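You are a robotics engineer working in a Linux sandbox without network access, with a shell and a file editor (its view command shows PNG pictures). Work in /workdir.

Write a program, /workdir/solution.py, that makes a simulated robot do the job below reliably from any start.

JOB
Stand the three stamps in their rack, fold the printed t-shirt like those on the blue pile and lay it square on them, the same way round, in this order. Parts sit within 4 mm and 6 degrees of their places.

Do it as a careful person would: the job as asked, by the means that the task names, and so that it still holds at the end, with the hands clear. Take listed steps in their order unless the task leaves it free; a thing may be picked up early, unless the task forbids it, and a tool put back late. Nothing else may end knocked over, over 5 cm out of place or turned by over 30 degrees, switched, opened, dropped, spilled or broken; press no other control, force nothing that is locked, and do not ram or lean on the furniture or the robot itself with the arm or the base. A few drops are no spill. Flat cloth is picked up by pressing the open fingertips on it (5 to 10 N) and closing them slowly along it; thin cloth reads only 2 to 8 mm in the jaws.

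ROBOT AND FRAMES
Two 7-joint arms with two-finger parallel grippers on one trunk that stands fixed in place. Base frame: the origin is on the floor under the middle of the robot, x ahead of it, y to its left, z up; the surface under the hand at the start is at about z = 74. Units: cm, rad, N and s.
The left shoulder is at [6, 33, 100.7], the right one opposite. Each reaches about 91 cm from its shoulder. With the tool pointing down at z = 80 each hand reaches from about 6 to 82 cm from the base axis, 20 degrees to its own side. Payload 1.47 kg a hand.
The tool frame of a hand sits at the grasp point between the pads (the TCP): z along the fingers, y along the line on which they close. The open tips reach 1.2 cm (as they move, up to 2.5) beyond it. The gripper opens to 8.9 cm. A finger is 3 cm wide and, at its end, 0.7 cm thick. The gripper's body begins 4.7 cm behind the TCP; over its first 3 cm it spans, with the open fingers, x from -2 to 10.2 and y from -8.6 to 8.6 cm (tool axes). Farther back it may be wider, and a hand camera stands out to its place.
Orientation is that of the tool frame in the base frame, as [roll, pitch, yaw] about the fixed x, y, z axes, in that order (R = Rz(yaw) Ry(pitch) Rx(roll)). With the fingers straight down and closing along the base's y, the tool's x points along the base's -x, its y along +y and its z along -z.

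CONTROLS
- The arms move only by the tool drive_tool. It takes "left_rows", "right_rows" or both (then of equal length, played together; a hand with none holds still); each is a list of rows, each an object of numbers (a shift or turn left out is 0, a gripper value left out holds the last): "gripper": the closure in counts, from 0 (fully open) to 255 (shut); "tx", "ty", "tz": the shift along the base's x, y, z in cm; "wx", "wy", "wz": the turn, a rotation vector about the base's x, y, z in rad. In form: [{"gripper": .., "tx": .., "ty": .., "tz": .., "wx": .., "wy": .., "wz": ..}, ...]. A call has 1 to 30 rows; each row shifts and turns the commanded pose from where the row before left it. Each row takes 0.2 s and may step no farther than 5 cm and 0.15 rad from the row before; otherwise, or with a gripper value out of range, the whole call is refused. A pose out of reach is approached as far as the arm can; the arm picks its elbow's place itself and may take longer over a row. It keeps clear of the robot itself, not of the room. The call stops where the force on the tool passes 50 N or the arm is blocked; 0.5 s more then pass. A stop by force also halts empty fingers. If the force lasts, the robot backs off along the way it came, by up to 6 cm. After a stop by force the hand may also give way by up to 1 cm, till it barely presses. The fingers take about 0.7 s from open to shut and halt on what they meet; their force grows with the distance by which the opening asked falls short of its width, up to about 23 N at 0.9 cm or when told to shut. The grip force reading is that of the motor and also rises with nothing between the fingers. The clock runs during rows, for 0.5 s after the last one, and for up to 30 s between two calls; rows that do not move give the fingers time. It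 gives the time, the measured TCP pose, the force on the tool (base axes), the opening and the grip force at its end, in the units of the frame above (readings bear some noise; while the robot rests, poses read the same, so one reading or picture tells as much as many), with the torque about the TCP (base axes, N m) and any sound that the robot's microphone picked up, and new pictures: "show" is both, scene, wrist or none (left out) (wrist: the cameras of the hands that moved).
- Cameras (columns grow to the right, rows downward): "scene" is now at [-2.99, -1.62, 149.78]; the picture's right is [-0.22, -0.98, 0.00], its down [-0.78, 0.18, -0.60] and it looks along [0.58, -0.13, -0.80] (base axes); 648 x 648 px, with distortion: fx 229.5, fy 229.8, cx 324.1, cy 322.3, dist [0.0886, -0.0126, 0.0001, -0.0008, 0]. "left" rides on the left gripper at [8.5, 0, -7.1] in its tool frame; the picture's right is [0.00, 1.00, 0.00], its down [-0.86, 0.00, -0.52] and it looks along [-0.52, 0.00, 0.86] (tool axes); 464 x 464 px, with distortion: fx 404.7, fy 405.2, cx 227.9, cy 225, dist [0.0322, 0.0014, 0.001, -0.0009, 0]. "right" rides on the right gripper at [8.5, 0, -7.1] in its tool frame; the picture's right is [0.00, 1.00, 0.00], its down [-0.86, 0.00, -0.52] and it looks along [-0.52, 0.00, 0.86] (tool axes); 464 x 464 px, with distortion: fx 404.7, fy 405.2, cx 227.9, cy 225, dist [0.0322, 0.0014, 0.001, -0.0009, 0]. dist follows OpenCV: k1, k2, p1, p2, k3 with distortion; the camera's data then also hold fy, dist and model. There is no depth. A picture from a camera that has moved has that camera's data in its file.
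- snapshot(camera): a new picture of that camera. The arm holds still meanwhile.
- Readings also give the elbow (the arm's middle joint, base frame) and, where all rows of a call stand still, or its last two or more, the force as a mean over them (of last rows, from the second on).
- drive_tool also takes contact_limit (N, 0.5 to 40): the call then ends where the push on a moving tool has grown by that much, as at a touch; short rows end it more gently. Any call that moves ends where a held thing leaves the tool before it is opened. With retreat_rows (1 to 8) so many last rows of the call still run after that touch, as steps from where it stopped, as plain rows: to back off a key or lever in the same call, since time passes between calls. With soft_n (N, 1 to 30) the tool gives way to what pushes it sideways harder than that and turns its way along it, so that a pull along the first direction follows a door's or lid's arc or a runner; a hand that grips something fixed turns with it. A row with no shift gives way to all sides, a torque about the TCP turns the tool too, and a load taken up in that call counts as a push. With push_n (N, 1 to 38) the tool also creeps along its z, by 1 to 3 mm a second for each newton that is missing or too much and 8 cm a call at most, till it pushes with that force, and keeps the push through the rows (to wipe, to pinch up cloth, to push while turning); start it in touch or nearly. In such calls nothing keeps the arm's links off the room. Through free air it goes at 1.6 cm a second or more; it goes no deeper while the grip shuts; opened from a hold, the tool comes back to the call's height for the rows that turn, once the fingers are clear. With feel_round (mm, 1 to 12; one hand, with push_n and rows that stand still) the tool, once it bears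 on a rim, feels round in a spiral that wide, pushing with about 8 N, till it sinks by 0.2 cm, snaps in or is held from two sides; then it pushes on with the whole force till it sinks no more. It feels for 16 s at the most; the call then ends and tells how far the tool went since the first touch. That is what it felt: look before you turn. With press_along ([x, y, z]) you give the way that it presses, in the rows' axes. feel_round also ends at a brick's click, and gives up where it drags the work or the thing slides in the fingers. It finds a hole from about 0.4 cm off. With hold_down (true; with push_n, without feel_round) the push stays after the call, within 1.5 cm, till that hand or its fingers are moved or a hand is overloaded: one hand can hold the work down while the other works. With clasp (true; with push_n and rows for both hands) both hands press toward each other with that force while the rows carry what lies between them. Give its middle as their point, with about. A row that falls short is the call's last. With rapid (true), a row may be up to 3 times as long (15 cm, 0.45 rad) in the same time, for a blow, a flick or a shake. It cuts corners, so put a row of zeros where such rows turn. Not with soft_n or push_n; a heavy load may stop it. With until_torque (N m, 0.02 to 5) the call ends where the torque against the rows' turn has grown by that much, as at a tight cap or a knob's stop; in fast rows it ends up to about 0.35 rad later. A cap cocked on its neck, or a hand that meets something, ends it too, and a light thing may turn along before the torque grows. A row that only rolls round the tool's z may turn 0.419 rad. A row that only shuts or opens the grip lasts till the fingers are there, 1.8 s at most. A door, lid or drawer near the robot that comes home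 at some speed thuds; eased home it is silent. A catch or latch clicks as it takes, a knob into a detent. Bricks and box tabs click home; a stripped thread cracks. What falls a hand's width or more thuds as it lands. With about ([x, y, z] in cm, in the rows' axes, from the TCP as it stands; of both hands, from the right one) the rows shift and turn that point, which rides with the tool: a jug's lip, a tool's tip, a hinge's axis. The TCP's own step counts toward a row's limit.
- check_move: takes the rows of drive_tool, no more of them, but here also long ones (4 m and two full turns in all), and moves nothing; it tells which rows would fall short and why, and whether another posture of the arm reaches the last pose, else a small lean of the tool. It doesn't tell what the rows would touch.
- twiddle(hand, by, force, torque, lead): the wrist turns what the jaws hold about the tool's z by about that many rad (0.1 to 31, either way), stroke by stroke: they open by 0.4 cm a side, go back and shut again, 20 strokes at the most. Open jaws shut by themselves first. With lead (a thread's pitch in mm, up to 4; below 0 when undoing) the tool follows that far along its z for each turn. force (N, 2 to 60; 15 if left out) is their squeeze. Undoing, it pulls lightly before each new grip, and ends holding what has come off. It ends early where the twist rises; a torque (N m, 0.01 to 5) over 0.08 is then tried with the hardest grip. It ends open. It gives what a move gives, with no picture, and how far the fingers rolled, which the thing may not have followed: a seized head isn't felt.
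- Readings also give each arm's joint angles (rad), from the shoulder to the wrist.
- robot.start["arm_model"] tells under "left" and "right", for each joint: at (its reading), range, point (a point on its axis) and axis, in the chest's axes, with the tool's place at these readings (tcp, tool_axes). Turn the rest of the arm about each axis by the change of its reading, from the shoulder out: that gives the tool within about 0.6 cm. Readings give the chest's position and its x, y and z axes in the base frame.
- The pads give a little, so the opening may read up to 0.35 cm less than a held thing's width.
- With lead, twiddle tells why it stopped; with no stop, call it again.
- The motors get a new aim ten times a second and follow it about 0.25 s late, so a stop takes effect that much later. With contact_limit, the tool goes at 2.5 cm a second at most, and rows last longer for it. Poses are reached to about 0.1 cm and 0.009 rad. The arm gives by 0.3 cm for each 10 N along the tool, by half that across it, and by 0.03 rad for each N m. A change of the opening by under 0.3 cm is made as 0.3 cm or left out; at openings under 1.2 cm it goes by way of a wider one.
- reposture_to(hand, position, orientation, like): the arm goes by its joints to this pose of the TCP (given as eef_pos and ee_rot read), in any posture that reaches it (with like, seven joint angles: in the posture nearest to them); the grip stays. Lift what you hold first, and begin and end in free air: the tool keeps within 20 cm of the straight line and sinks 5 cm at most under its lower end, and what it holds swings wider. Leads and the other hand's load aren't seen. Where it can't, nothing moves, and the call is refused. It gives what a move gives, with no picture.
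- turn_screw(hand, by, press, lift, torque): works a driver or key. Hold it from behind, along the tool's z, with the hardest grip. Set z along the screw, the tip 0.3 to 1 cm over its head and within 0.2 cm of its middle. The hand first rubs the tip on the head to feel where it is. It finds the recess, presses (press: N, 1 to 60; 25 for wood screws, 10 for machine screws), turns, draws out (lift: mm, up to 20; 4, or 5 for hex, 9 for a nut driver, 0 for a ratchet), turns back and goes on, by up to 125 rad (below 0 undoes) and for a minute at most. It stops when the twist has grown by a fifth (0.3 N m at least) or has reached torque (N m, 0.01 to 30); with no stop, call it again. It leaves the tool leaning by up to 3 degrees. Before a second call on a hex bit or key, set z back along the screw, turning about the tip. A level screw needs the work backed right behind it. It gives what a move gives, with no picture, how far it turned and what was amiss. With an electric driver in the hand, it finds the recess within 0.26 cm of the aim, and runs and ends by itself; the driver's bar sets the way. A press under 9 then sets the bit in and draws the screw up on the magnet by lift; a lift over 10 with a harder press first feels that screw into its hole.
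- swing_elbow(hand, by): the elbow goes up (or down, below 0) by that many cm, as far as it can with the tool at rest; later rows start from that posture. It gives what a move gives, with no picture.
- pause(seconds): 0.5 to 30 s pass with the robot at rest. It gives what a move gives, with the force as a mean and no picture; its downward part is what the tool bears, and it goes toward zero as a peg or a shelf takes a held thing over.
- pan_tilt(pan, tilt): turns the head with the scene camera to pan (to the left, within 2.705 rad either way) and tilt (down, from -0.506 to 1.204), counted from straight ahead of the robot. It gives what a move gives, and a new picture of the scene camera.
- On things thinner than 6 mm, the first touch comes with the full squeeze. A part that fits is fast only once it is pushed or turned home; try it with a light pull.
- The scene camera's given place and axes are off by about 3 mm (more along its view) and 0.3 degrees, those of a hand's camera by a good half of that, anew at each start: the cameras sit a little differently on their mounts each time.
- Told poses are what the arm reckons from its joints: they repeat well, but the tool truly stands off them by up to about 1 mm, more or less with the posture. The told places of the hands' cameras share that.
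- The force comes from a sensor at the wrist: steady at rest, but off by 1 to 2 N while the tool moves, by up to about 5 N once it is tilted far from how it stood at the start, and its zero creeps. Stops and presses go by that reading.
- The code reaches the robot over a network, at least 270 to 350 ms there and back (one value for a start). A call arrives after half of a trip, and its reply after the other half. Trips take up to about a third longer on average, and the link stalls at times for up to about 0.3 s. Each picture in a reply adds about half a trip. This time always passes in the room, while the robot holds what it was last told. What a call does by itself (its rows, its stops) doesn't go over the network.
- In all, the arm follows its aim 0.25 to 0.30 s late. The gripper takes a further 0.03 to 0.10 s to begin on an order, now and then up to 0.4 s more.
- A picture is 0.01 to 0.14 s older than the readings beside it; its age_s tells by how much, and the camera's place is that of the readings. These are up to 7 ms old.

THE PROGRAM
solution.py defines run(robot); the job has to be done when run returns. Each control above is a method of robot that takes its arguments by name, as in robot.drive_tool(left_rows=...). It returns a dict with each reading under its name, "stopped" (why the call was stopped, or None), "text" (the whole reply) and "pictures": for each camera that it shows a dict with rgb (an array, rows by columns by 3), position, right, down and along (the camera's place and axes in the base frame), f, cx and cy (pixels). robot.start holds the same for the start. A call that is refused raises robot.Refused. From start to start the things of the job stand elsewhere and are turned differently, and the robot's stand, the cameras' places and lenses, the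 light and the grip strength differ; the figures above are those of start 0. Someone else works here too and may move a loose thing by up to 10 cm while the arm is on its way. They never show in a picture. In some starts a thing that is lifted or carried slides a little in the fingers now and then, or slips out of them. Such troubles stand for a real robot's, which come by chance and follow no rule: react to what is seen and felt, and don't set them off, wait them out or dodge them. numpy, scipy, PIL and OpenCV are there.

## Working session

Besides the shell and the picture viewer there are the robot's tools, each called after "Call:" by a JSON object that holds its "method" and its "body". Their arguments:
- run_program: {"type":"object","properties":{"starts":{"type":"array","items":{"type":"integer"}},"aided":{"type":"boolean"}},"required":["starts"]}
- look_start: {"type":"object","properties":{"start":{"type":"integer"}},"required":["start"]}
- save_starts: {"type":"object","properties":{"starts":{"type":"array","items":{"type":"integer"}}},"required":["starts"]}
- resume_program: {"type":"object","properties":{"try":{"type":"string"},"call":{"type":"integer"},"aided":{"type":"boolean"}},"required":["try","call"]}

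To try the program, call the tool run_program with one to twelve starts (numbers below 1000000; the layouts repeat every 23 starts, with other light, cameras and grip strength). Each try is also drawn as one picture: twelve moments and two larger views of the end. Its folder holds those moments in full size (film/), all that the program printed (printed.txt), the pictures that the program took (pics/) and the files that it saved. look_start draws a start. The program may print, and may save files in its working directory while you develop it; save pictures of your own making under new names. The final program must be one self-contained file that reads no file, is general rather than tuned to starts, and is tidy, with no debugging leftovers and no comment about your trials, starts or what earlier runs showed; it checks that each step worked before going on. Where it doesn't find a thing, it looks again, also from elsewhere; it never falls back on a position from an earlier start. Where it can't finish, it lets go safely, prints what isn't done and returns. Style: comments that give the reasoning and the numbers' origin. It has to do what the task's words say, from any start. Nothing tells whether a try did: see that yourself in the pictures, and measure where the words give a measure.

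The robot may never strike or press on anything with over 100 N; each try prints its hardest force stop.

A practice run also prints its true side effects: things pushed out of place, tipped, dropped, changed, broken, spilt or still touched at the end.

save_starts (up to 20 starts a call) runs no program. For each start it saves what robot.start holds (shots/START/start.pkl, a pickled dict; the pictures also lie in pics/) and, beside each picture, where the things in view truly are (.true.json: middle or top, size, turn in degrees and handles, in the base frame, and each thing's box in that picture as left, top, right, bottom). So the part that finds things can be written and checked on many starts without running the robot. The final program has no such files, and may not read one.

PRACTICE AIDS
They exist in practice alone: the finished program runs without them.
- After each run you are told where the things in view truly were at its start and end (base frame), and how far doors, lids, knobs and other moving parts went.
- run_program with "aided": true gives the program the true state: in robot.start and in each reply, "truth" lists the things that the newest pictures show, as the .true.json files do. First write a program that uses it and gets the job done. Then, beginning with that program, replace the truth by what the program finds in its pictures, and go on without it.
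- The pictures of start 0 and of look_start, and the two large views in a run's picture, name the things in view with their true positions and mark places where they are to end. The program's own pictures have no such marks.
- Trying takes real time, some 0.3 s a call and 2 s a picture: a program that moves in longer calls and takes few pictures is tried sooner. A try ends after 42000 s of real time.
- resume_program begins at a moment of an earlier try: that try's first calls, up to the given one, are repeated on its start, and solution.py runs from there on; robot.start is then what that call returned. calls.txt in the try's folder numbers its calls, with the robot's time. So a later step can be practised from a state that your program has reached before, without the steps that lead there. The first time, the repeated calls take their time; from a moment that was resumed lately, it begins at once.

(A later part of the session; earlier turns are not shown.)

```bash
cd /workdir && cat dev/p4_fold.py
```

```text
# ----------------------------------------------------------------- finding room to fold

PIVOT = -5.0  # the middle of the shirt's weight, along its x
SIDE_LINE = FOLDED[1] - 0.8  # the side folds, which spread a little as they are handled
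HALF_LINE = COLLAR - 2 * FOLDED[0]  # the last fold
TUCK_DRAW = 3.8  # how far tucking the hem draws the whole shirt that way
PINCH = 4.5  # an opening that gathers a ridge as high as the pads
REACH = 69.5  # the level distance from a shoulder at which upright fingers reach the table


class Room(namedtuple("Room", "table rack pile")):
    """Plans where the shirt should lie for a fold. Its `needs` methods tell by how much a
    place falls short; their `at` takes a complex point from the shirt's axes to the base frame."""

    def side_fold_needs(self, at):
        """The left hand takes the hem and the right one the shoulder, with 18 cm between the
        left hand and the right arm. The first fold moves the second one's line by 2 cm."""
        left, right = (flat(SHOULDER[hand]) for hand in HANDS)
        lacks = [self.table.front + 2 - at(HEM + 1 - 12.5j).real]
        for line in (-12j, 7j):
            hem, shoulder = at(HEM + 3 + line), at(COLLAR - 5.5 + line)
            aside = ((hem - right) / (shoulder - right)).imag * abs(shoulder - right)
            lacks += [abs(hem - left) - REACH, abs(shoulder - right) - REACH + 1, 18 - aside]
        return np.maximum(lacks, 0).sum(axis=0)

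    def half_fold_needs(self, at, draw=0.0, overhang=1.0):
        """The hands stand side by side with their cameras outward, which their wrists allow
        up to 62 degrees off the arms' lines. They carry the fold 24.5 cm towards the table's
        edge, and a packet that hangs 7 cm over that slides off."""
        along, line = at(1) - at(0), HALF_LINE - draw
        end = line - 24.5
        lacks = [np.abs(np.angle(along, deg=True)) - 65]
        for hand, side in zip(HANDS, (1, -1)):
            lacks.append(self.table.front - overhang - at(end + FOLDED[1] * 1j * side).real)
            for x in (end, line):
                outward = at(x + 6.5j * side) - flat(SHOULDER[hand])
                lacks += [abs(outward) - REACH + 0.5,
                          0.2 * (side * np.angle(along / outward, deg=True) - 62)]
        return np.maximum(lacks, 0).sum(axis=0)

    @staticmethod
    def lack(place, needs):
        return needs(lambda point: flat(place) + point * heading(place.yaw))

    def gap_to_others(self, points):
        """The lower shirt of the pile sticks out a little."""
        return np.minimum(gap_to_box(points, self.rack, *RACK[:2]),
                          gap_to_box(points, self.pile, *FOLDED) - 0.5)

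    def best_place(self, shirt, spots, needs):
        """The place that meets the needs after the shortest slide on which the cloth touches
        nothing, and the hands that press on its `spots` stay in reach and on the table."""
        start = shirt.place
        moves = np.array(list(product(range(-14, 18), range(-10, 22), range(-60, 61, 5))), float)
        pivot = flat(start) + PIVOT * heading(start.yaw)

        def at(points, share=1.0):
            turned = np.multiply.outer(points - PIVOT, heading(start.yaw + share * moves[:, 2]))
            return pivot + share * flat(moves) + turned

        # The shirt may end a centimetre off, so the needs must be met with that to spare.
        lack = np.mean([needs(lambda point: at(point) + error) for error in (1, 1j, -1, -1j)], 0)
        cost = 15 * lack + 0.6 * np.abs(flat(moves)) + 0.25 * np.abs(moves[:, 2])
        best = np.argsort(cost)[:4000]
        moves, cost = moves[best], cost[best]
        sparse = np.unique(np.round(flat(shirt.rim) / 2.5), return_index=True)[1]
        corners = cv2.convexHull(shirt.rim[:, :2].astype(np.float32))[:, 0]
        outline = np.r_[flat(shirt.rim[sparse]), flat(corners)]
        worst = 0
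        for share in np.linspace(0.2, 1, 7):
            cloth = at(outline, share)
            faults = [2 - self.gap_to_others(cloth).min(axis=0),
                      self.table.front - 6 - cloth.real.min(axis=0)]
            for hand, spot in spots.items():
                # By leaning, a hand can bring its wrist 12 cm nearer to the hem.
                tips, wrists = at(flat(spot), share), at(flat(spot) - np.array([0, 12]), share)
                faults += [abs(wrists - flat(SHOULDER[hand])).min(axis=0) - REACH,
                           self.table.front + 5 - tips.real, 9 - self.gap_to_others(tips)]
            worst = np.maximum(worst, faults)
        best = np.argmin(cost + 30 * worst.sum(axis=0))
        note('move', moves[best], worst[:, best])  #DEV
        origin = at(0)[best]
        return Place(origin.real, origin.imag, start.z, start.yaw + moves[best, 2])


# ----------------------------------------------------------------------------- folding

def corner_at(point, rot, opening, step=2.2):
    """Like `tips_at`, but for the height of the tips' lower corners, 1.2 cm from their middle."""
    return raised(tips_at(point, rot, opening), 1.2 * abs(rot[2, 0]), step)


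def ridge_pose(point, yaw, side, lean=0.0, sideways=0.0, opening=0.0, step=2.2):
    """The pose for a ridge across `yaw`: the fingers shut along it, with the camera on their
    left (`side` 1) or right (-1). `lean` swings the tips towards `yaw`, `sideways` towards
    the camera."""
    tilt = spin(spin([0, 0, yaw]) @ [0, -lean, 0])
    return corner_at(point, tilt @ tool(yaw - 90 * side, -sideways), opening, step)


def press_pose(hand, point, yaw, opening, most=50):
    """A hand pressing on `point`, its wrist leaning towards `yaw` as little as its reach needs."""
    return first_in_reach(hand, [corner_at(point, tool(yaw, -lean), opening)
                                 for lean in range(0, most + 1, 2)], spare=0.5)


class Drag:
    """The right hand's way from the packet's fold to the pile's.

    The packet follows the hand like a trailer. For a sheet that is pulled at one end, the
    point that does not skid lies about three quarters of the way back. This axle is led
    along a smooth curve, so that the packet arrives in line with the pile.
    """

    INSET = 1.3  # of the pinch from the fold, which puts one open finger just ahead of that
    TRAIL = 1.5 * FOLDED[0] - INSET  # from the pinch to the axle

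    def __init__(self, packet, length, pile):
        pinches = [place.to_base((self.INSET - length / 2, 0, 0)) for place in (pile, packet)]
        # Coming from the left, the packet's right side rubs on the pile first and turns it a
        # little farther than the curve does, so that ends 2 degrees short.
        backs = heading([pile.yaw + 2, packet.yaw])
        axles = flat(pinches) + self.TRAIL * backs
        self.distance = abs(axles[1] - axles[0])
        self.curve = CubicHermiteSpline([0, self.distance], axles, backs)
        self.floor = packet.z - PILE_TOP
        # One sideways lean has to serve all the way, as changing it would twist the fold.
        for self.sideways in range(0, 55, 3):
            if max(stretch("right", way) for way in [self.grip()] + self.path()) <= MAX_STRETCH:
                break
        note('lean', 'sideways', self.sideways)  #DEV

    def pose(self, to_go, slack, height, lean, opening=0.0, step=1.5, leeway=24):
        """`slack` is how much nearer to the axle the hand is than with the packet lying flat.
        Reach may change the lean, but from 60 degrees on the hand's body gets near the table."""
        back = np.angle(self.curve(max(to_go, 0), 1), deg=True)
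        tips = self.curve(max(to_go, 0)) - (self.TRAIL - slack) * heading(back)
        return first_in_reach("right", [
            ridge_pose((tips.real, tips.imag, PILE_TOP + height), back, -1, lean + more,
                       self.sideways, opening, step)
            for more in sorted(range(-leeway, leeway + 1, 3), key=abs) if lean + more < 60])

    def grip(self):
        """One finger on the packet, the other a little lower just ahead of its fold."""
        return self.pose(self.distance, 0, self.floor, lean=8, opening=5.5, leeway=0)

    def path(self):
        """Held 7.5 cm over the pile, too little of the packet's weight rubs on the top shirt to
        take it along. Hanging from there uses up 3.7 cm of the packet's length, which the hand
        gives back as it comes down. The fingers lean in line with the hanging cloth, as a kink
        at their tips would spread into creases."""
        lift = [self.pose(self.distance, 0, self.floor + 1.5, lean=8, step=1),
                self.pose(self.distance, -0.5, (self.floor + 7.5) / 2, lean=16)]
        pull = [self.pose(to_go, 3.7, 7.5, lean=50)
                for to_go in np.linspace(self.distance - 5.5, 0, 12)]
        lower = [self.pose(0, 2.1, 4.6, lean=42, step=1), self.pose(0, 1.1, 1.8, lean=35, step=1)]
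        return lift + pull + lower

    def release(self):
        """Open just enough for the fold, and draw the fingers off it forward."""
        return [self.pose(0, 1.1, 1.8, lean=35, opening=1.8),
                self.pose(0, 1.1, 1.8, lean=35, opening=3.5),
                self.pose(0, 0, 2.8, lean=35, opening=3.5, step=0.7),
                self.pose(0, -1, 7, lean=35, opening=3.5)]


class ShirtJob:
    """Folds the t-shirt and lays it on the pile.

    It lies print up and has to end so, with its sides and its lower half underneath. So each
    fold is pinched up by both hands and lifted until the part beyond it hangs free. Carried
    outward and down again, the shirt then settles on that part.
    """

    def __init__(self, arms, table, rack):
        self.arms, self.table, self.rack = arms, table, rack
        self.shirt = self.pile = self.clutter = None

    def run(self):
        """Each round takes the step that the shirt's measured shape calls for, so a step that
        came to nothing is done again."""
        in_sight = False
        for _ in range(11):  # five steps, and as many to spare
            try:
                if not in_sight:
                    self.find_both()
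                    in_sight = True
                low, high = self.shirt.box
                if low[1] < -16 or high[1] > 16:  # halfway between a fold and a sleeve's end
                    self.fold_side(-1 if low[1] < -16 else 1)
                elif low[0] < HEM + 4:
                    self.tuck_hem()
                elif not self.shirt.is_packet:
                    self.fold_in_half()
                else:
                    self.lay_on_pile()
                    break
            except Mishap as mishap:
                print(f"Looking again, as {mishap}.")
                for hand in HANDS:
                    if self.arms.opening(hand) < 3:
                        self.arms.set_fingers([hand], 4.0)
                self.arms.rise(HANDS, 16)
                in_sight = False
        else:
            raise Trouble("the t-shirt could not be folded")
        self.smooth_out()
        self.square_up()
        self.check_result()

    # Looking

    def overviews(self):
        """Pictures to search in: first the head's, then the right hand's from several places."""
        for hand in HANDS:
            self.arms.park(hand)
        picture = self.arms.picture("scene")
        self.clutter = find_clutter(picture)
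        yield picture
        for left in (25, 50, 75):
            point = np.array([self.table.front + 28, self.table.right + left, TABLE])
            yield self.arms.look_down("right", point, 56, -90)

    def find_both(self):
        found = []
        for picture in self.overviews():
            for shirt in find_shirts(Plan(picture, (62, -30, CLOTH), 75, 2)):
                if all(abs(flat(shirt.place) - flat(other.place)) > 15 for other in found):
                    found.append(shirt)
            if len(found) >= 2:
                break
        else:
            raise Mishap("the t-shirt or the pile was not found")
        if self.shirt is None:
            found.sort(key=lambda shirt: shirt.area)
        else:
            found.sort(key=lambda shirt: abs(flat(shirt.centre) - flat(self.pile)))
            found[-1].point_collar(self.shirt.place.yaw)
        self.measure_pile(found[0].place)
        self.shirt = self.measure(found[-1].place, found[-1].is_packet)

    def measure_pile(self, place):
        self.pile = self.measure(place._replace(z=PILE_TOP), folded=True).centre
        note('pile', self.pile)  #DEV

    def look_at(self, place, folded):
        """A plan of the shirt at about `place`, from as near as all of it stays in view."""
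        self.arms.park("left")
        self.arms.open_wide("right")
        ahead, distance, yaw = (2, 42, 180) if folded else (-1.5, 56, -90)
        aim = place.to_base((ahead, 0, 0))
        return Plan(self.arms.look_down("right", aim, distance, yaw), aim, 42, 6)

    def measure(self, place, folded=False):
        """A shirt that lies well off the expected place is cut off in the picture, so it is
        looked at again."""
        for _ in range(3):
            shirts = find_shirts(self.look_at(place, folded))
            if not shirts:
                break
            shirt = min(shirts, key=lambda shirt: abs(flat(shirt.place) - flat(place)))
            error, place = abs(flat(shirt.place) - flat(place)), shirt.point_collar(place.yaw).place
            note('shirt', shirt.place, shirt.area, shirt.box, error, [shirt.span(1, x) for x in ((-25, -15, -6, 4, 12) if shirt.box[0][0] < -26 else (-2, 4, 10))])  #DEV
            show_truth(self.arms)  #DEV
            if error < 6:
                return shirt
        raise Mishap("a shirt is not where it should be")

    def check_unmoved(self):
        """Someone may have moved shirt or pile since they were measured. The arms hide some of
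        the blue from the head, but only such a move brings blue to where there was none."""
        plan = Plan(self.arms.picture("scene"), (62, -30, CLOTH), 70, 2)
        known = plan.silhouette(self.pile, [box_corners(*FOLDED, TABLE - PILE_TOP, 0)])
        known |= plan.silhouette(self.shirt.place, [self.shirt.rim])
        strange = plan.cloth() & plan.grown(known, 12) & ~plan.grown(known, 1.5)
        note('strange', strange.sum() / plan.scale ** 2)  #DEV
        if strange.sum() > 35 * plan.scale ** 2:  # as from a shirt's edge moved by 2.5 cm
            raise Mishap("something was moved")

    # Handling cloth

    def come_down_on(self, ways):
        """Bring the tips to just over the cloth. The left hand comes in from its own side, to
        keep clear of the right one."""
        arms = self.arms
        for hand, aside in (("right", 0), ("left", 7)):
            if hand in ways:
                above = ways[hand]._replace(pos=ways[hand].pos + (0, aside, 12))
                arms.travel(hand, drawn_in(hand, above))
        arms.follow({hand: [raised(way, 3.5), raised(way, 0.25 + 1.2 * abs(way.rot[2, 0]), 1.2)]
                     for hand, way in ways.items()}, show="scene")
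< truncated lines 294-351 >
... self.measure(goal)

    # The folds

    def fold_side(self, side):
        """Fold the right (-1) or the left side (1) under, with its sleeve."""
        first = side < 0
        if first:
            self.make_room(Room.side_fold_needs, ((-19, 12), (3, -12)), opening=6)
        place = self.shirt.place
        line = side * SIDE_LINE
        hem, shoulder = self.shirt.span(0, line)
        ends = {"left": hem + 2.8, "right": shoulder - 2.8}  # the whole fingertips on the cloth
        # Side and sleeve are 16.5 cm wide, which sets the height, and they go up nearly over
        # the other fold's line, where the shirt stays on the table. The first fold is lifted
        # 3 cm higher and laid as much farther out, which draws its sleeve straight. The second
        # one would open the first that way.
        inward, top, end = (-15, 19, 3) if first else (-15, 16, 0.5)

        def tips(hand, out, up):
            return place.at(ends[hand], line + side * out, CLOTH + up).pos

        def leaned(hand):
            """The hand leans along the fold, as little as its reach needs."""
            for lean in sorted(range(-24, 25, 6), key=abs):
                rot = tool(place.yaw + 180, lean)
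                if all(stretch(hand, tips_at(tips(hand, *corner), rot)) < MAX_STRETCH
                       for corner in ((0, 0), (inward, top), (end + 1.5, 0))):
                    return rot
            raise Mishap("a side fold is out of reach")

        rots = {hand: leaned(hand) for hand in HANDS}

        def ways(out, up, step=2.4, opening=0.0):
            return {hand: tips_at(tips(hand, out, up), rots[hand], opening, step) for hand in HANDS}

        lift = [ways(-0.5, 2, 1), ways(-3, 7), ways(-8, top - 3), ways(inward + 1, top),
                ways(inward, top)]
        lay = [ways(inward + 2, top - 1), ways(end - 10, 10), ways(end - 6.5, 4.3),
               ways(end - 3, 2.3, 1.5), ways(end, 1.2, 1.2)]
        release = [ways(end, 1.2, 1, 2.2), ways(end + 1.5, 2, 1, 2.2), ways(end + 1.5, 5, 2.4, 2.2)]
        self.make_fold(ways(0, 0, opening=PINCH), lift + lay, release)
        self.shirt = self.measure(place.at(0, side * (end + 1), TABLE + 1.0))

    def fold_across(self, line, corners):
        """Pinch the strip up at `line` along its x, with a hand 2.2 cm in from each side where
        it holds the side's flap too, and carry it through corners (x, height, lean)."""
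        edges = self.shirt.span(1, line, 2)
        ridge = self.shirt.place.at(line, np.mean(edges), TABLE + 0.7)
        half = np.ptp(edges) / 2 - 2.2

        def ways(x, up, lean, step=2.2, opening=0.0, apart=0.0):
            # Both hands lean alike, and more than asked where their reach needs it.
            for more in range(0, 45, 3):
                both = {hand: ridge_pose(ridge.to_base((x, side * (half + apart), up)), ridge.yaw,
                                         side, lean + more, 0, opening, step)
                        for hand, side in zip(HANDS, (1, -1))}
                if all(stretch(hand, way) < MAX_STRETCH for hand, way in both.items()):
                    return both
            raise Mishap("a fold across is out of reach")

        end, low, lean = corners[-1]
        path = [ways(0, 2, 0, 1), *(ways(*corner) for corner in corners[:-1]),
                ways(end, low, lean, 1.2)]
        release = [ways(end, low + 0.3, lean, 1, 2.8), ways(end - 1.5, 2.8, lean, 1, 2.8),
                   ways(end - 3, 6.5, lean, 2.2, 2.8), ways(end - 3, 15, 0, 4.5, 2.8, apart=6)]
        self.make_fold(ways(0, 0, 0, opening=PINCH), path, release)

    def tuck_hem(self):
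        """The lower half is too long to hang free without the sleeves rising and falling open.
        So its last 9 cm are turned under first, with the hands leaning to swing them back."""
        print('STRIP')  #DEV
        self.make_room(partial(Room.half_fold_needs, draw=TUCK_DRAW), ((-24, 4), (3, 0)), 8)
        self.fold_across(self.shirt.box[0][0] + 9,
                         [(3.2, 6, 20), (8, 10, 40), (4, 7.5, 40), (0.5, 3.5, 40), (-2, 1.7, 40)])
        self.shirt = self.measure(self.shirt.place.at(-TUCK_DRAW, 0, TABLE + 1.0))
        stereo(self.arms, self.shirt.centre, 44)  #DEV

    def fold_in_half(self):
        """The fold goes in an arch over the tucked hem, and so unrolls the rest after it. The
        arch is as high as the 13 cm of cloth between the two, which keeps that taut."""
        print('HALF')  #DEV
        self.make_room(partial(Room.half_fold_needs, overhang=4), ((-17, 4), (3, 0)), 8)
        low, high = self.shirt.box
        line = high[0] - COLLAR + HALF_LINE
        tuck = low[0] - line
        end = tuck - 11.5
        self.fold_across(line, [(-2, 7.4, 0), (tuck / 2, 11.7, 0), (tuck + 3, 13.5, 0),
                                (end + 7, 10.5, 10), (end + 3, 4.5, 20), (end, 1.7, 20)])
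        self.shirt = self.measure(self.shirt.place.at(end + 1, 0, TABLE + 2.0), folded=True)
        stereo(self.arms, self.shirt.centre)  #DEV

    # Onto the pile

    def lay_on_pile(self):
        """Only the right hand reaches the pile, and hanging from one hand the packet would
        crumple. So it is slid round behind the pile and dragged up from there, fold first:
        that is the one edge at which a pinch holds both of its halves."""
        print('PACKET')  #DEV
        self.measure_pile(self.pile.at(PRINT_OFFSET, 0, PILE_TOP))
        goal = self.behind_pile()
        for _ in range(3):
            packet = self.shirt.centre
            if abs(flat(packet) - flat(goal)) < 3.5 and abs(wrap(packet.yaw - goal.yaw)) < 15:
                break
            self.slide_packet(goal)
        note('beside', self.pile.to_own(self.shirt.centre.pos), self.shirt.place.yaw - self.pile.yaw)  #DEV
        self.drag_onto_pile()

    def behind_pile(self):
        """The packet's place before the drag: pointing at the pile's collar, its fold 4.5 cm
        clear for a finger, and as little round to the left as reach and clutter allow."""
        collar = FOLDED[0] - 1.5
        for turn in range(20, 90, 5):
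            way = heading(turn)
            clear = ((complex(*FOLDED) - collar) / way).real + 4.5
            middle = collar + (clear + FOLDED[0]) * way
            place = self.pile.at(middle.real, middle.imag, TABLE + 1.4, turn)
            # Leaning by over 36 degrees, only the corners of the tips would meet the cloth.
            pinch = ridge_pose(place.to_base((Drag.INSET - FOLDED[0], 0, -0.7)), place.yaw, -1,
                               lean=8, sideways=36)
            press = self.press_on(place, place, most=36)
            if (max(stretch("right", pinch) + 1, stretch("right", press)) < MAX_STRETCH
                    and gap_to_box(self.clutter, place, *FOLDED).min(initial=np.inf) > 3):
                note('turn', turn)  #DEV
                return place
        raise Mishap("there is no room behind the pile")

    @staticmethod
    def press_on(place, goal, most=50):
        """The pose that slides the packet at `place` towards `goal`. The hand presses 2 to 5 cm
        off its middle, on the side that will be nearest at the goal, and leans from there."""
        inward = goal.to_own(SHOULDER["right"]) * (1, 1, 0)
        spot = inward * np.clip(1 - 76 / np.linalg.norm(inward), 0.03, 0.06)
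        return press_pose("right", place.to_base(spot), place.yaw + bearing(inward),
                          FULL_OPENING, most)

    def slide_packet(self, goal):
        """By way of a stop 27 cm to the pile's left, where the packet can turn clear of it."""
        start = self.shirt.centre
        start = start._replace(z=goal.z, yaw=goal.yaw + wrap(start.yaw - goal.yaw))
        back, left, _ = self.pile.to_own(goal.pos)
        left = max(left, min(27, self.pile.to_own(start.pos)[1]))
        stop = self.pile.at(back, left, goal.z, goal.yaw - self.pile.yaw)
        route = np.r_[np.linspace(start, stop, 7), np.linspace(stop, goal, 5)[1:]]
        path = [self.press_on(Place(*place), goal) for place in route]
        note('lean', 'slide', np.degrees(np.arccos(-path[-1].rot[2, 2] * .99999)))  #DEV
        self.slide({"right": path})
        self.shirt = self.measure(goal.at(PRINT_OFFSET, 0, TABLE + 2.0), folded=True)

    def drag_onto_pile(self):
        arms = self.arms
        packet, length = self.shirt.centre._replace(z=TABLE + 1.2), self.shirt.size[0]
        for attempt in range(3):
            drag = Drag(packet, length, self.pile)
            self.come_down_on({"right": drag.grip()})
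            if attempt == 0:
                self.check_unmoved()
            if (self.pinch(["right"]) and arms.move("right", *drag.path())
                    and self.holds_cloth(["right"])):
                arms.move("right", *drag.release())
                self.measure_on_pile()
                if not self.push_pile_back():
                    return
                packet = self.shirt.place.at(-PRINT_OFFSET, 0, PILE_TOP + 1.2)
            else:
                packet = self.find_slipped()
            length = 2 * FOLDED[0]
        raise Trouble("the folded t-shirt could not be drawn onto the pile")

    def push_pile_back(self):
        """The packet may take the pile's top shirt along, which then shows ahead of its fold.
        True if that had to be pushed back by its edge, the packet riding with it."""
        ahead = -self.outline[np.abs(self.outline[:, 1]) < 3, 0].min() - FOLDED[0]
        if ahead < 1.4:  # the packet's own fold may overhang by 1 cm
            return False
        # The tips meet the middle of that shirt's edge with their sides, 1.2 cm off their axis.
        start, end = (press_pose("right", self.pile.at(-FOLDED[0] - gap, 0, PILE_TOP - 1.6).pos,
                                 self.pile.yaw + 180, 7) for gap in (ahead + 3.5, 1.2))
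        self.come_down_on({"right": start})
        self.arms.move("right", start, end._replace(step=0.5), contact_limit=8)
        self.arms.move("right", start)
        self.measure_on_pile()
        return True

    def find_slipped(self):
        """A packet that has slipped lies behind the hand and in line with it. It may overlap the
        pile, blue on blue, so only its print tells just where."""
        self.arms.set_fingers(["right"], 3.5)
        pose = self.arms.pose("right")
        tips = Place(*(pose.pos + tip_length(0) * pose.rot[:, 2]), bearing(-pose.rot[:, 1]))
        on_pile = gap_to_box(flat(tips), self.pile, *FOLDED) < 0
        guess = tips.at(5, 0, (PILE_TOP if on_pile else TABLE) + 2.0)
        plan = self.look_at(guess, folded=True)
        near = np.linalg.norm(plan.points - guess.pos, axis=-1) < PRINT_RADIUS + 3
        middle = find_print(plan, hull_of(plan.cloth()) & near)
        if middle is None:
            raise Mishap("the folded t-shirt slipped from the fingers")
        note('slipped', guess, middle); show_truth(self.arms)  #DEV
        return Place(*middle, guess.yaw).at(-PRINT_OFFSET, 0, guess.z - 0.8)

    def smooth_out(self):
        """Pulling at one point raises a ridge on each side of it, which the fingers press down
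        and ease outward. The right one, whose side rubbed on the pile, may be so high that it
        would topple into a pleat. It then narrows the print, which is 12.4 cm wide when flat,
        and is first drawn out by its corner. It runs about 22 degrees off the shirt's length."""
        yaw, top = self.pile.yaw - 22, PILE_TOP + 3
        opening = PRINT_RADIUS + 0.2  # from the shirt's middle to just beyond the ridge
        for _ in range(2):
            width = self.shirt.print_width(yaw)
            if width < 12:
                ridge = self.shirt.place._replace(yaw=yaw).at(0.5, -opening / 2, top)
                self.spread(ridge, opening, right_only=True)
            for x in (-7, -1):
                self.spread(self.pile.at(x, 0, top), 7.5)
            if width < 11.5:  # so high a ridge runs on to the shoulder
                self.spread(self.pile.at(4, -opening / 2, top), opening, right_only=True)
            self.measure_on_pile()
            if self.shirt.print_width(yaw) >= 12:
                break

    def spread(self, place, opening, right_only=False):
        """Press the fingers on the shirt and open them fully along the place's y. For
        `right_only` the hand goes along, so that the left finger holds the shirt still."""
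        arms = self.arms
        self.come_down_on({"right": press_pose("right", place.pos, place.yaw + 180, opening)})
        pos, rot, *_ = arms.pose("right")
        tips = Place(*(pos + tip_length(opening) * rot[:, 2]), place.yaw)
        # The press takes ten rows to build up, and the fingers move by 3 mm at the least.
        widths = np.clip(opening + 0.35 * np.arange(-10, 9), opening, FULL_OPENING)
        path = [tips_at(tips.to_base((0, right_only * (opening - width) / 2, 0)), rot, width)
                for width in widths]
        arms.move("right", *path, push_n=5.5, press_along=[0, 0, -1])
        arms.rise(["right"], 16)

    def measure_on_pile(self):
        """From above, shirt and pile make one outline, which shows whatever overhangs."""
        self.shirt = self.measure(self.pile.at(PRINT_OFFSET, 0, PILE_TOP + 1.5), folded=True)
        stereo(self.arms, self.shirt.centre)  #DEV

    @property
    def outline(self):
        """The shirt's outline in the pile's axes."""
        return self.pile.to_own(self.shirt.place.to_base(self.shirt.rim))[:, :2]

    def square_up(self):
        """Where a shoulder overhangs by nearly as much as it may, a light press swings the shirt
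        back about its fold. Only the upper half follows, so more than about a centimetre would
        bare the lower one."""
        shoulders = self.outline[self.outline[:, 0] > 3, 1]
        off_middle = (shoulders.min() + shoulders.max()) / 2
        note('shoulders', shoulders.min(), shoulders.max())  #DEV
        if np.abs(shoulders).max() > FOLDED[1] + 2 and abs(off_middle) > 0.6:
            hinges = [self.pile.at(-9, 0, PILE_TOP + 1.8, -np.sign(off_middle) * turn)
                      for turn in range(9)]
            self.slide({"right": [press_pose("right", hinge.to_base((13, 0, 0)), hinge.yaw + 180, 6)
                                  for hinge in hinges]}, press=2)
            self.measure_on_pile()

    def check_result(self):
        """The print shows where the shirt's top lies, and that it is the right way round."""
        overhang = (np.abs(self.outline) - FOLDED).max()
        oversize = (np.ptp(self.outline, axis=0) - 2 * np.array(FOLDED)).max()
        offset = abs(flat(self.pile.to_own(self.shirt.place.pos)) - PRINT_OFFSET)
        report = (f"its edges up to {overhang:.1f} cm and its size {oversize:.1f} cm beyond "
                  f"the pile's, and its print {offset:.1f} cm off theirs")
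        if max(overhang, oversize, offset) > 2.5:
            raise Trouble(f"the t-shirt ended with {report}")
        print(f"The t-shirt lies on the pile, with {report}.")
```

```bash
cd /workdir && sed -n 290,355p dev/p4_fold.py; cat dev/p5_run.py
```

```text
                above = ways[hand]._replace(pos=ways[hand].pos + (0, aside, 12))
                arms.travel(hand, drawn_in(hand, above))
        arms.follow({hand: [raised(way, 3.5), raised(way, 0.25 + 1.2 * abs(way.rot[2, 0]), 1.2)]
                     for hand, way in ways.items()}, show="scene")

    def holds_cloth(self, hands):
        """Empty jaws read 0, two layers of cloth 3 mm."""
        return min(self.arms.opening(hand) for hand in hands) > 0.15

    def pinch(self, hands):
        """Press the open tips on the cloth and shut them slowly along it."""
        arms = self.arms
        opening = max(arms.opening(hand) for hand in hands)
        widths = [opening, opening, *np.linspace(opening, 1.3, int(opening / 0.7)), 0, 0]
        arms.follow({hand: [arms.pose(hand)._replace(opening=width) for width in widths]
                     for hand in hands}, push_n=7, press_along=[0, 0, -1])
        return self.holds_cloth(hands)

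    def make_fold(self, grip, path, release):
        """Each corner of the paths gives both hands' waypoints."""
        def follow(corners):
            return self.arms.follow({hand: [corner[hand] for corner in corners] for hand in HANDS})

        self.come_down_on(grip)
        self.check_unmoved()
        if not self.pinch(HANDS):
            raise Mishap("a pinch caught no cloth")
        if not (follow(path) and self.holds_cloth(HANDS)):
            # Laid back where it was, the cloth falls open rather than in a heap.
            follow(path[:1])
            raise Mishap("the cloth slipped from the fingers")
        follow(release)
        self.arms.rise(HANDS, 16)

    def slide(self, paths, press=4):
        """The pads grip cloth better than the table does, so a light press takes it along."""
        self.come_down_on({hand: path[0] for hand, path in paths.items()})
        self.check_unmoved()
        # The first rows stand still while the press builds up.
        self.arms.follow({hand: [raised(way, self.arms.pose(hand).pos[2] - path[0].pos[2], 1.9)
                                 for way in [path[0]] * 4 + path] for hand, path in paths.items()},
                         push_n=press, press_along=[0, 0, -1])
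        self.arms.rise(HANDS, 16)

    def make_room(self, needs, spots, opening):
        """Slide the shirt, pressed at `spots`, until it lies as the next folds need it."""
        room = Room(self.table, self.rack, self.pile)
        needs = partial(needs, room)
        pressed = {hand: (*spot, 0) for hand, spot in zip(HANDS, spots)}
        for _ in range(3):
            start = self.shirt.place
            if room.lack(start, needs) < 0.6:
                return
            goal = room.best_place(self.shirt, pressed, needs)
            note('goal', goal, room.lack(start, needs), room.lack(goal, needs))  #DEV
            if room.lack(goal, needs) > room.lack(start, needs) - 0.5:
                return
            pivots = np.linspace(start.at(PIVOT, 0, start.z), goal.at(PIVOT, 0, goal.z), 7)
            places = [Place(*pivot).at(-PIVOT, 0, start.z) for pivot in pivots]
            self.slide({hand: [press_pose(hand, place.to_base(spot), place.yaw + 180, opening)
                               for place in places] for hand, spot in pressed.items()})
            self.shirt = self.measure(goal)

    # The folds

    def fold_side(self, side):


# ----------------------------------------------------------------------------- the job

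def survey_table(arms):
    """Turn the head so that it has the whole table in view, and find the table's edges."""
    for hand in HANDS:
        arms.park(hand)
    for pan, tilt in ((-0.15, 0.93), (-0.35, 1.05), (0.05, 0.8)):
        arms.reading = arms.robot.pan_tilt(pan=pan, tilt=tilt)
        table = find_table(arms.picture("scene"))
        if table is not None:
            return table
    raise Trouble("the table was not found")


def run(robot):
    arms = Arms(robot)
    to_do = ["standing the stamps in their rack", "laying the folded t-shirt neatly on the pile"]
    try:
        table = survey_table(arms)
        stamps = StampJob(arms, table)
        stamps.run()
        print("The three stamps stand in their rack.")
        print('SHIRT')  #DEV
        del to_do[0]
        ShirtJob(arms, table, stamps.rack).run()
    except (Trouble, robot.Refused) as trouble:
        print(f"Not done: {' and '.join(to_do)}, because {trouble}.")
    finally:
        try:
            arms.withdraw()
        except (Trouble, robot.Refused) as trouble:
            print(f"The hands are not parked, because {trouble}.")
```

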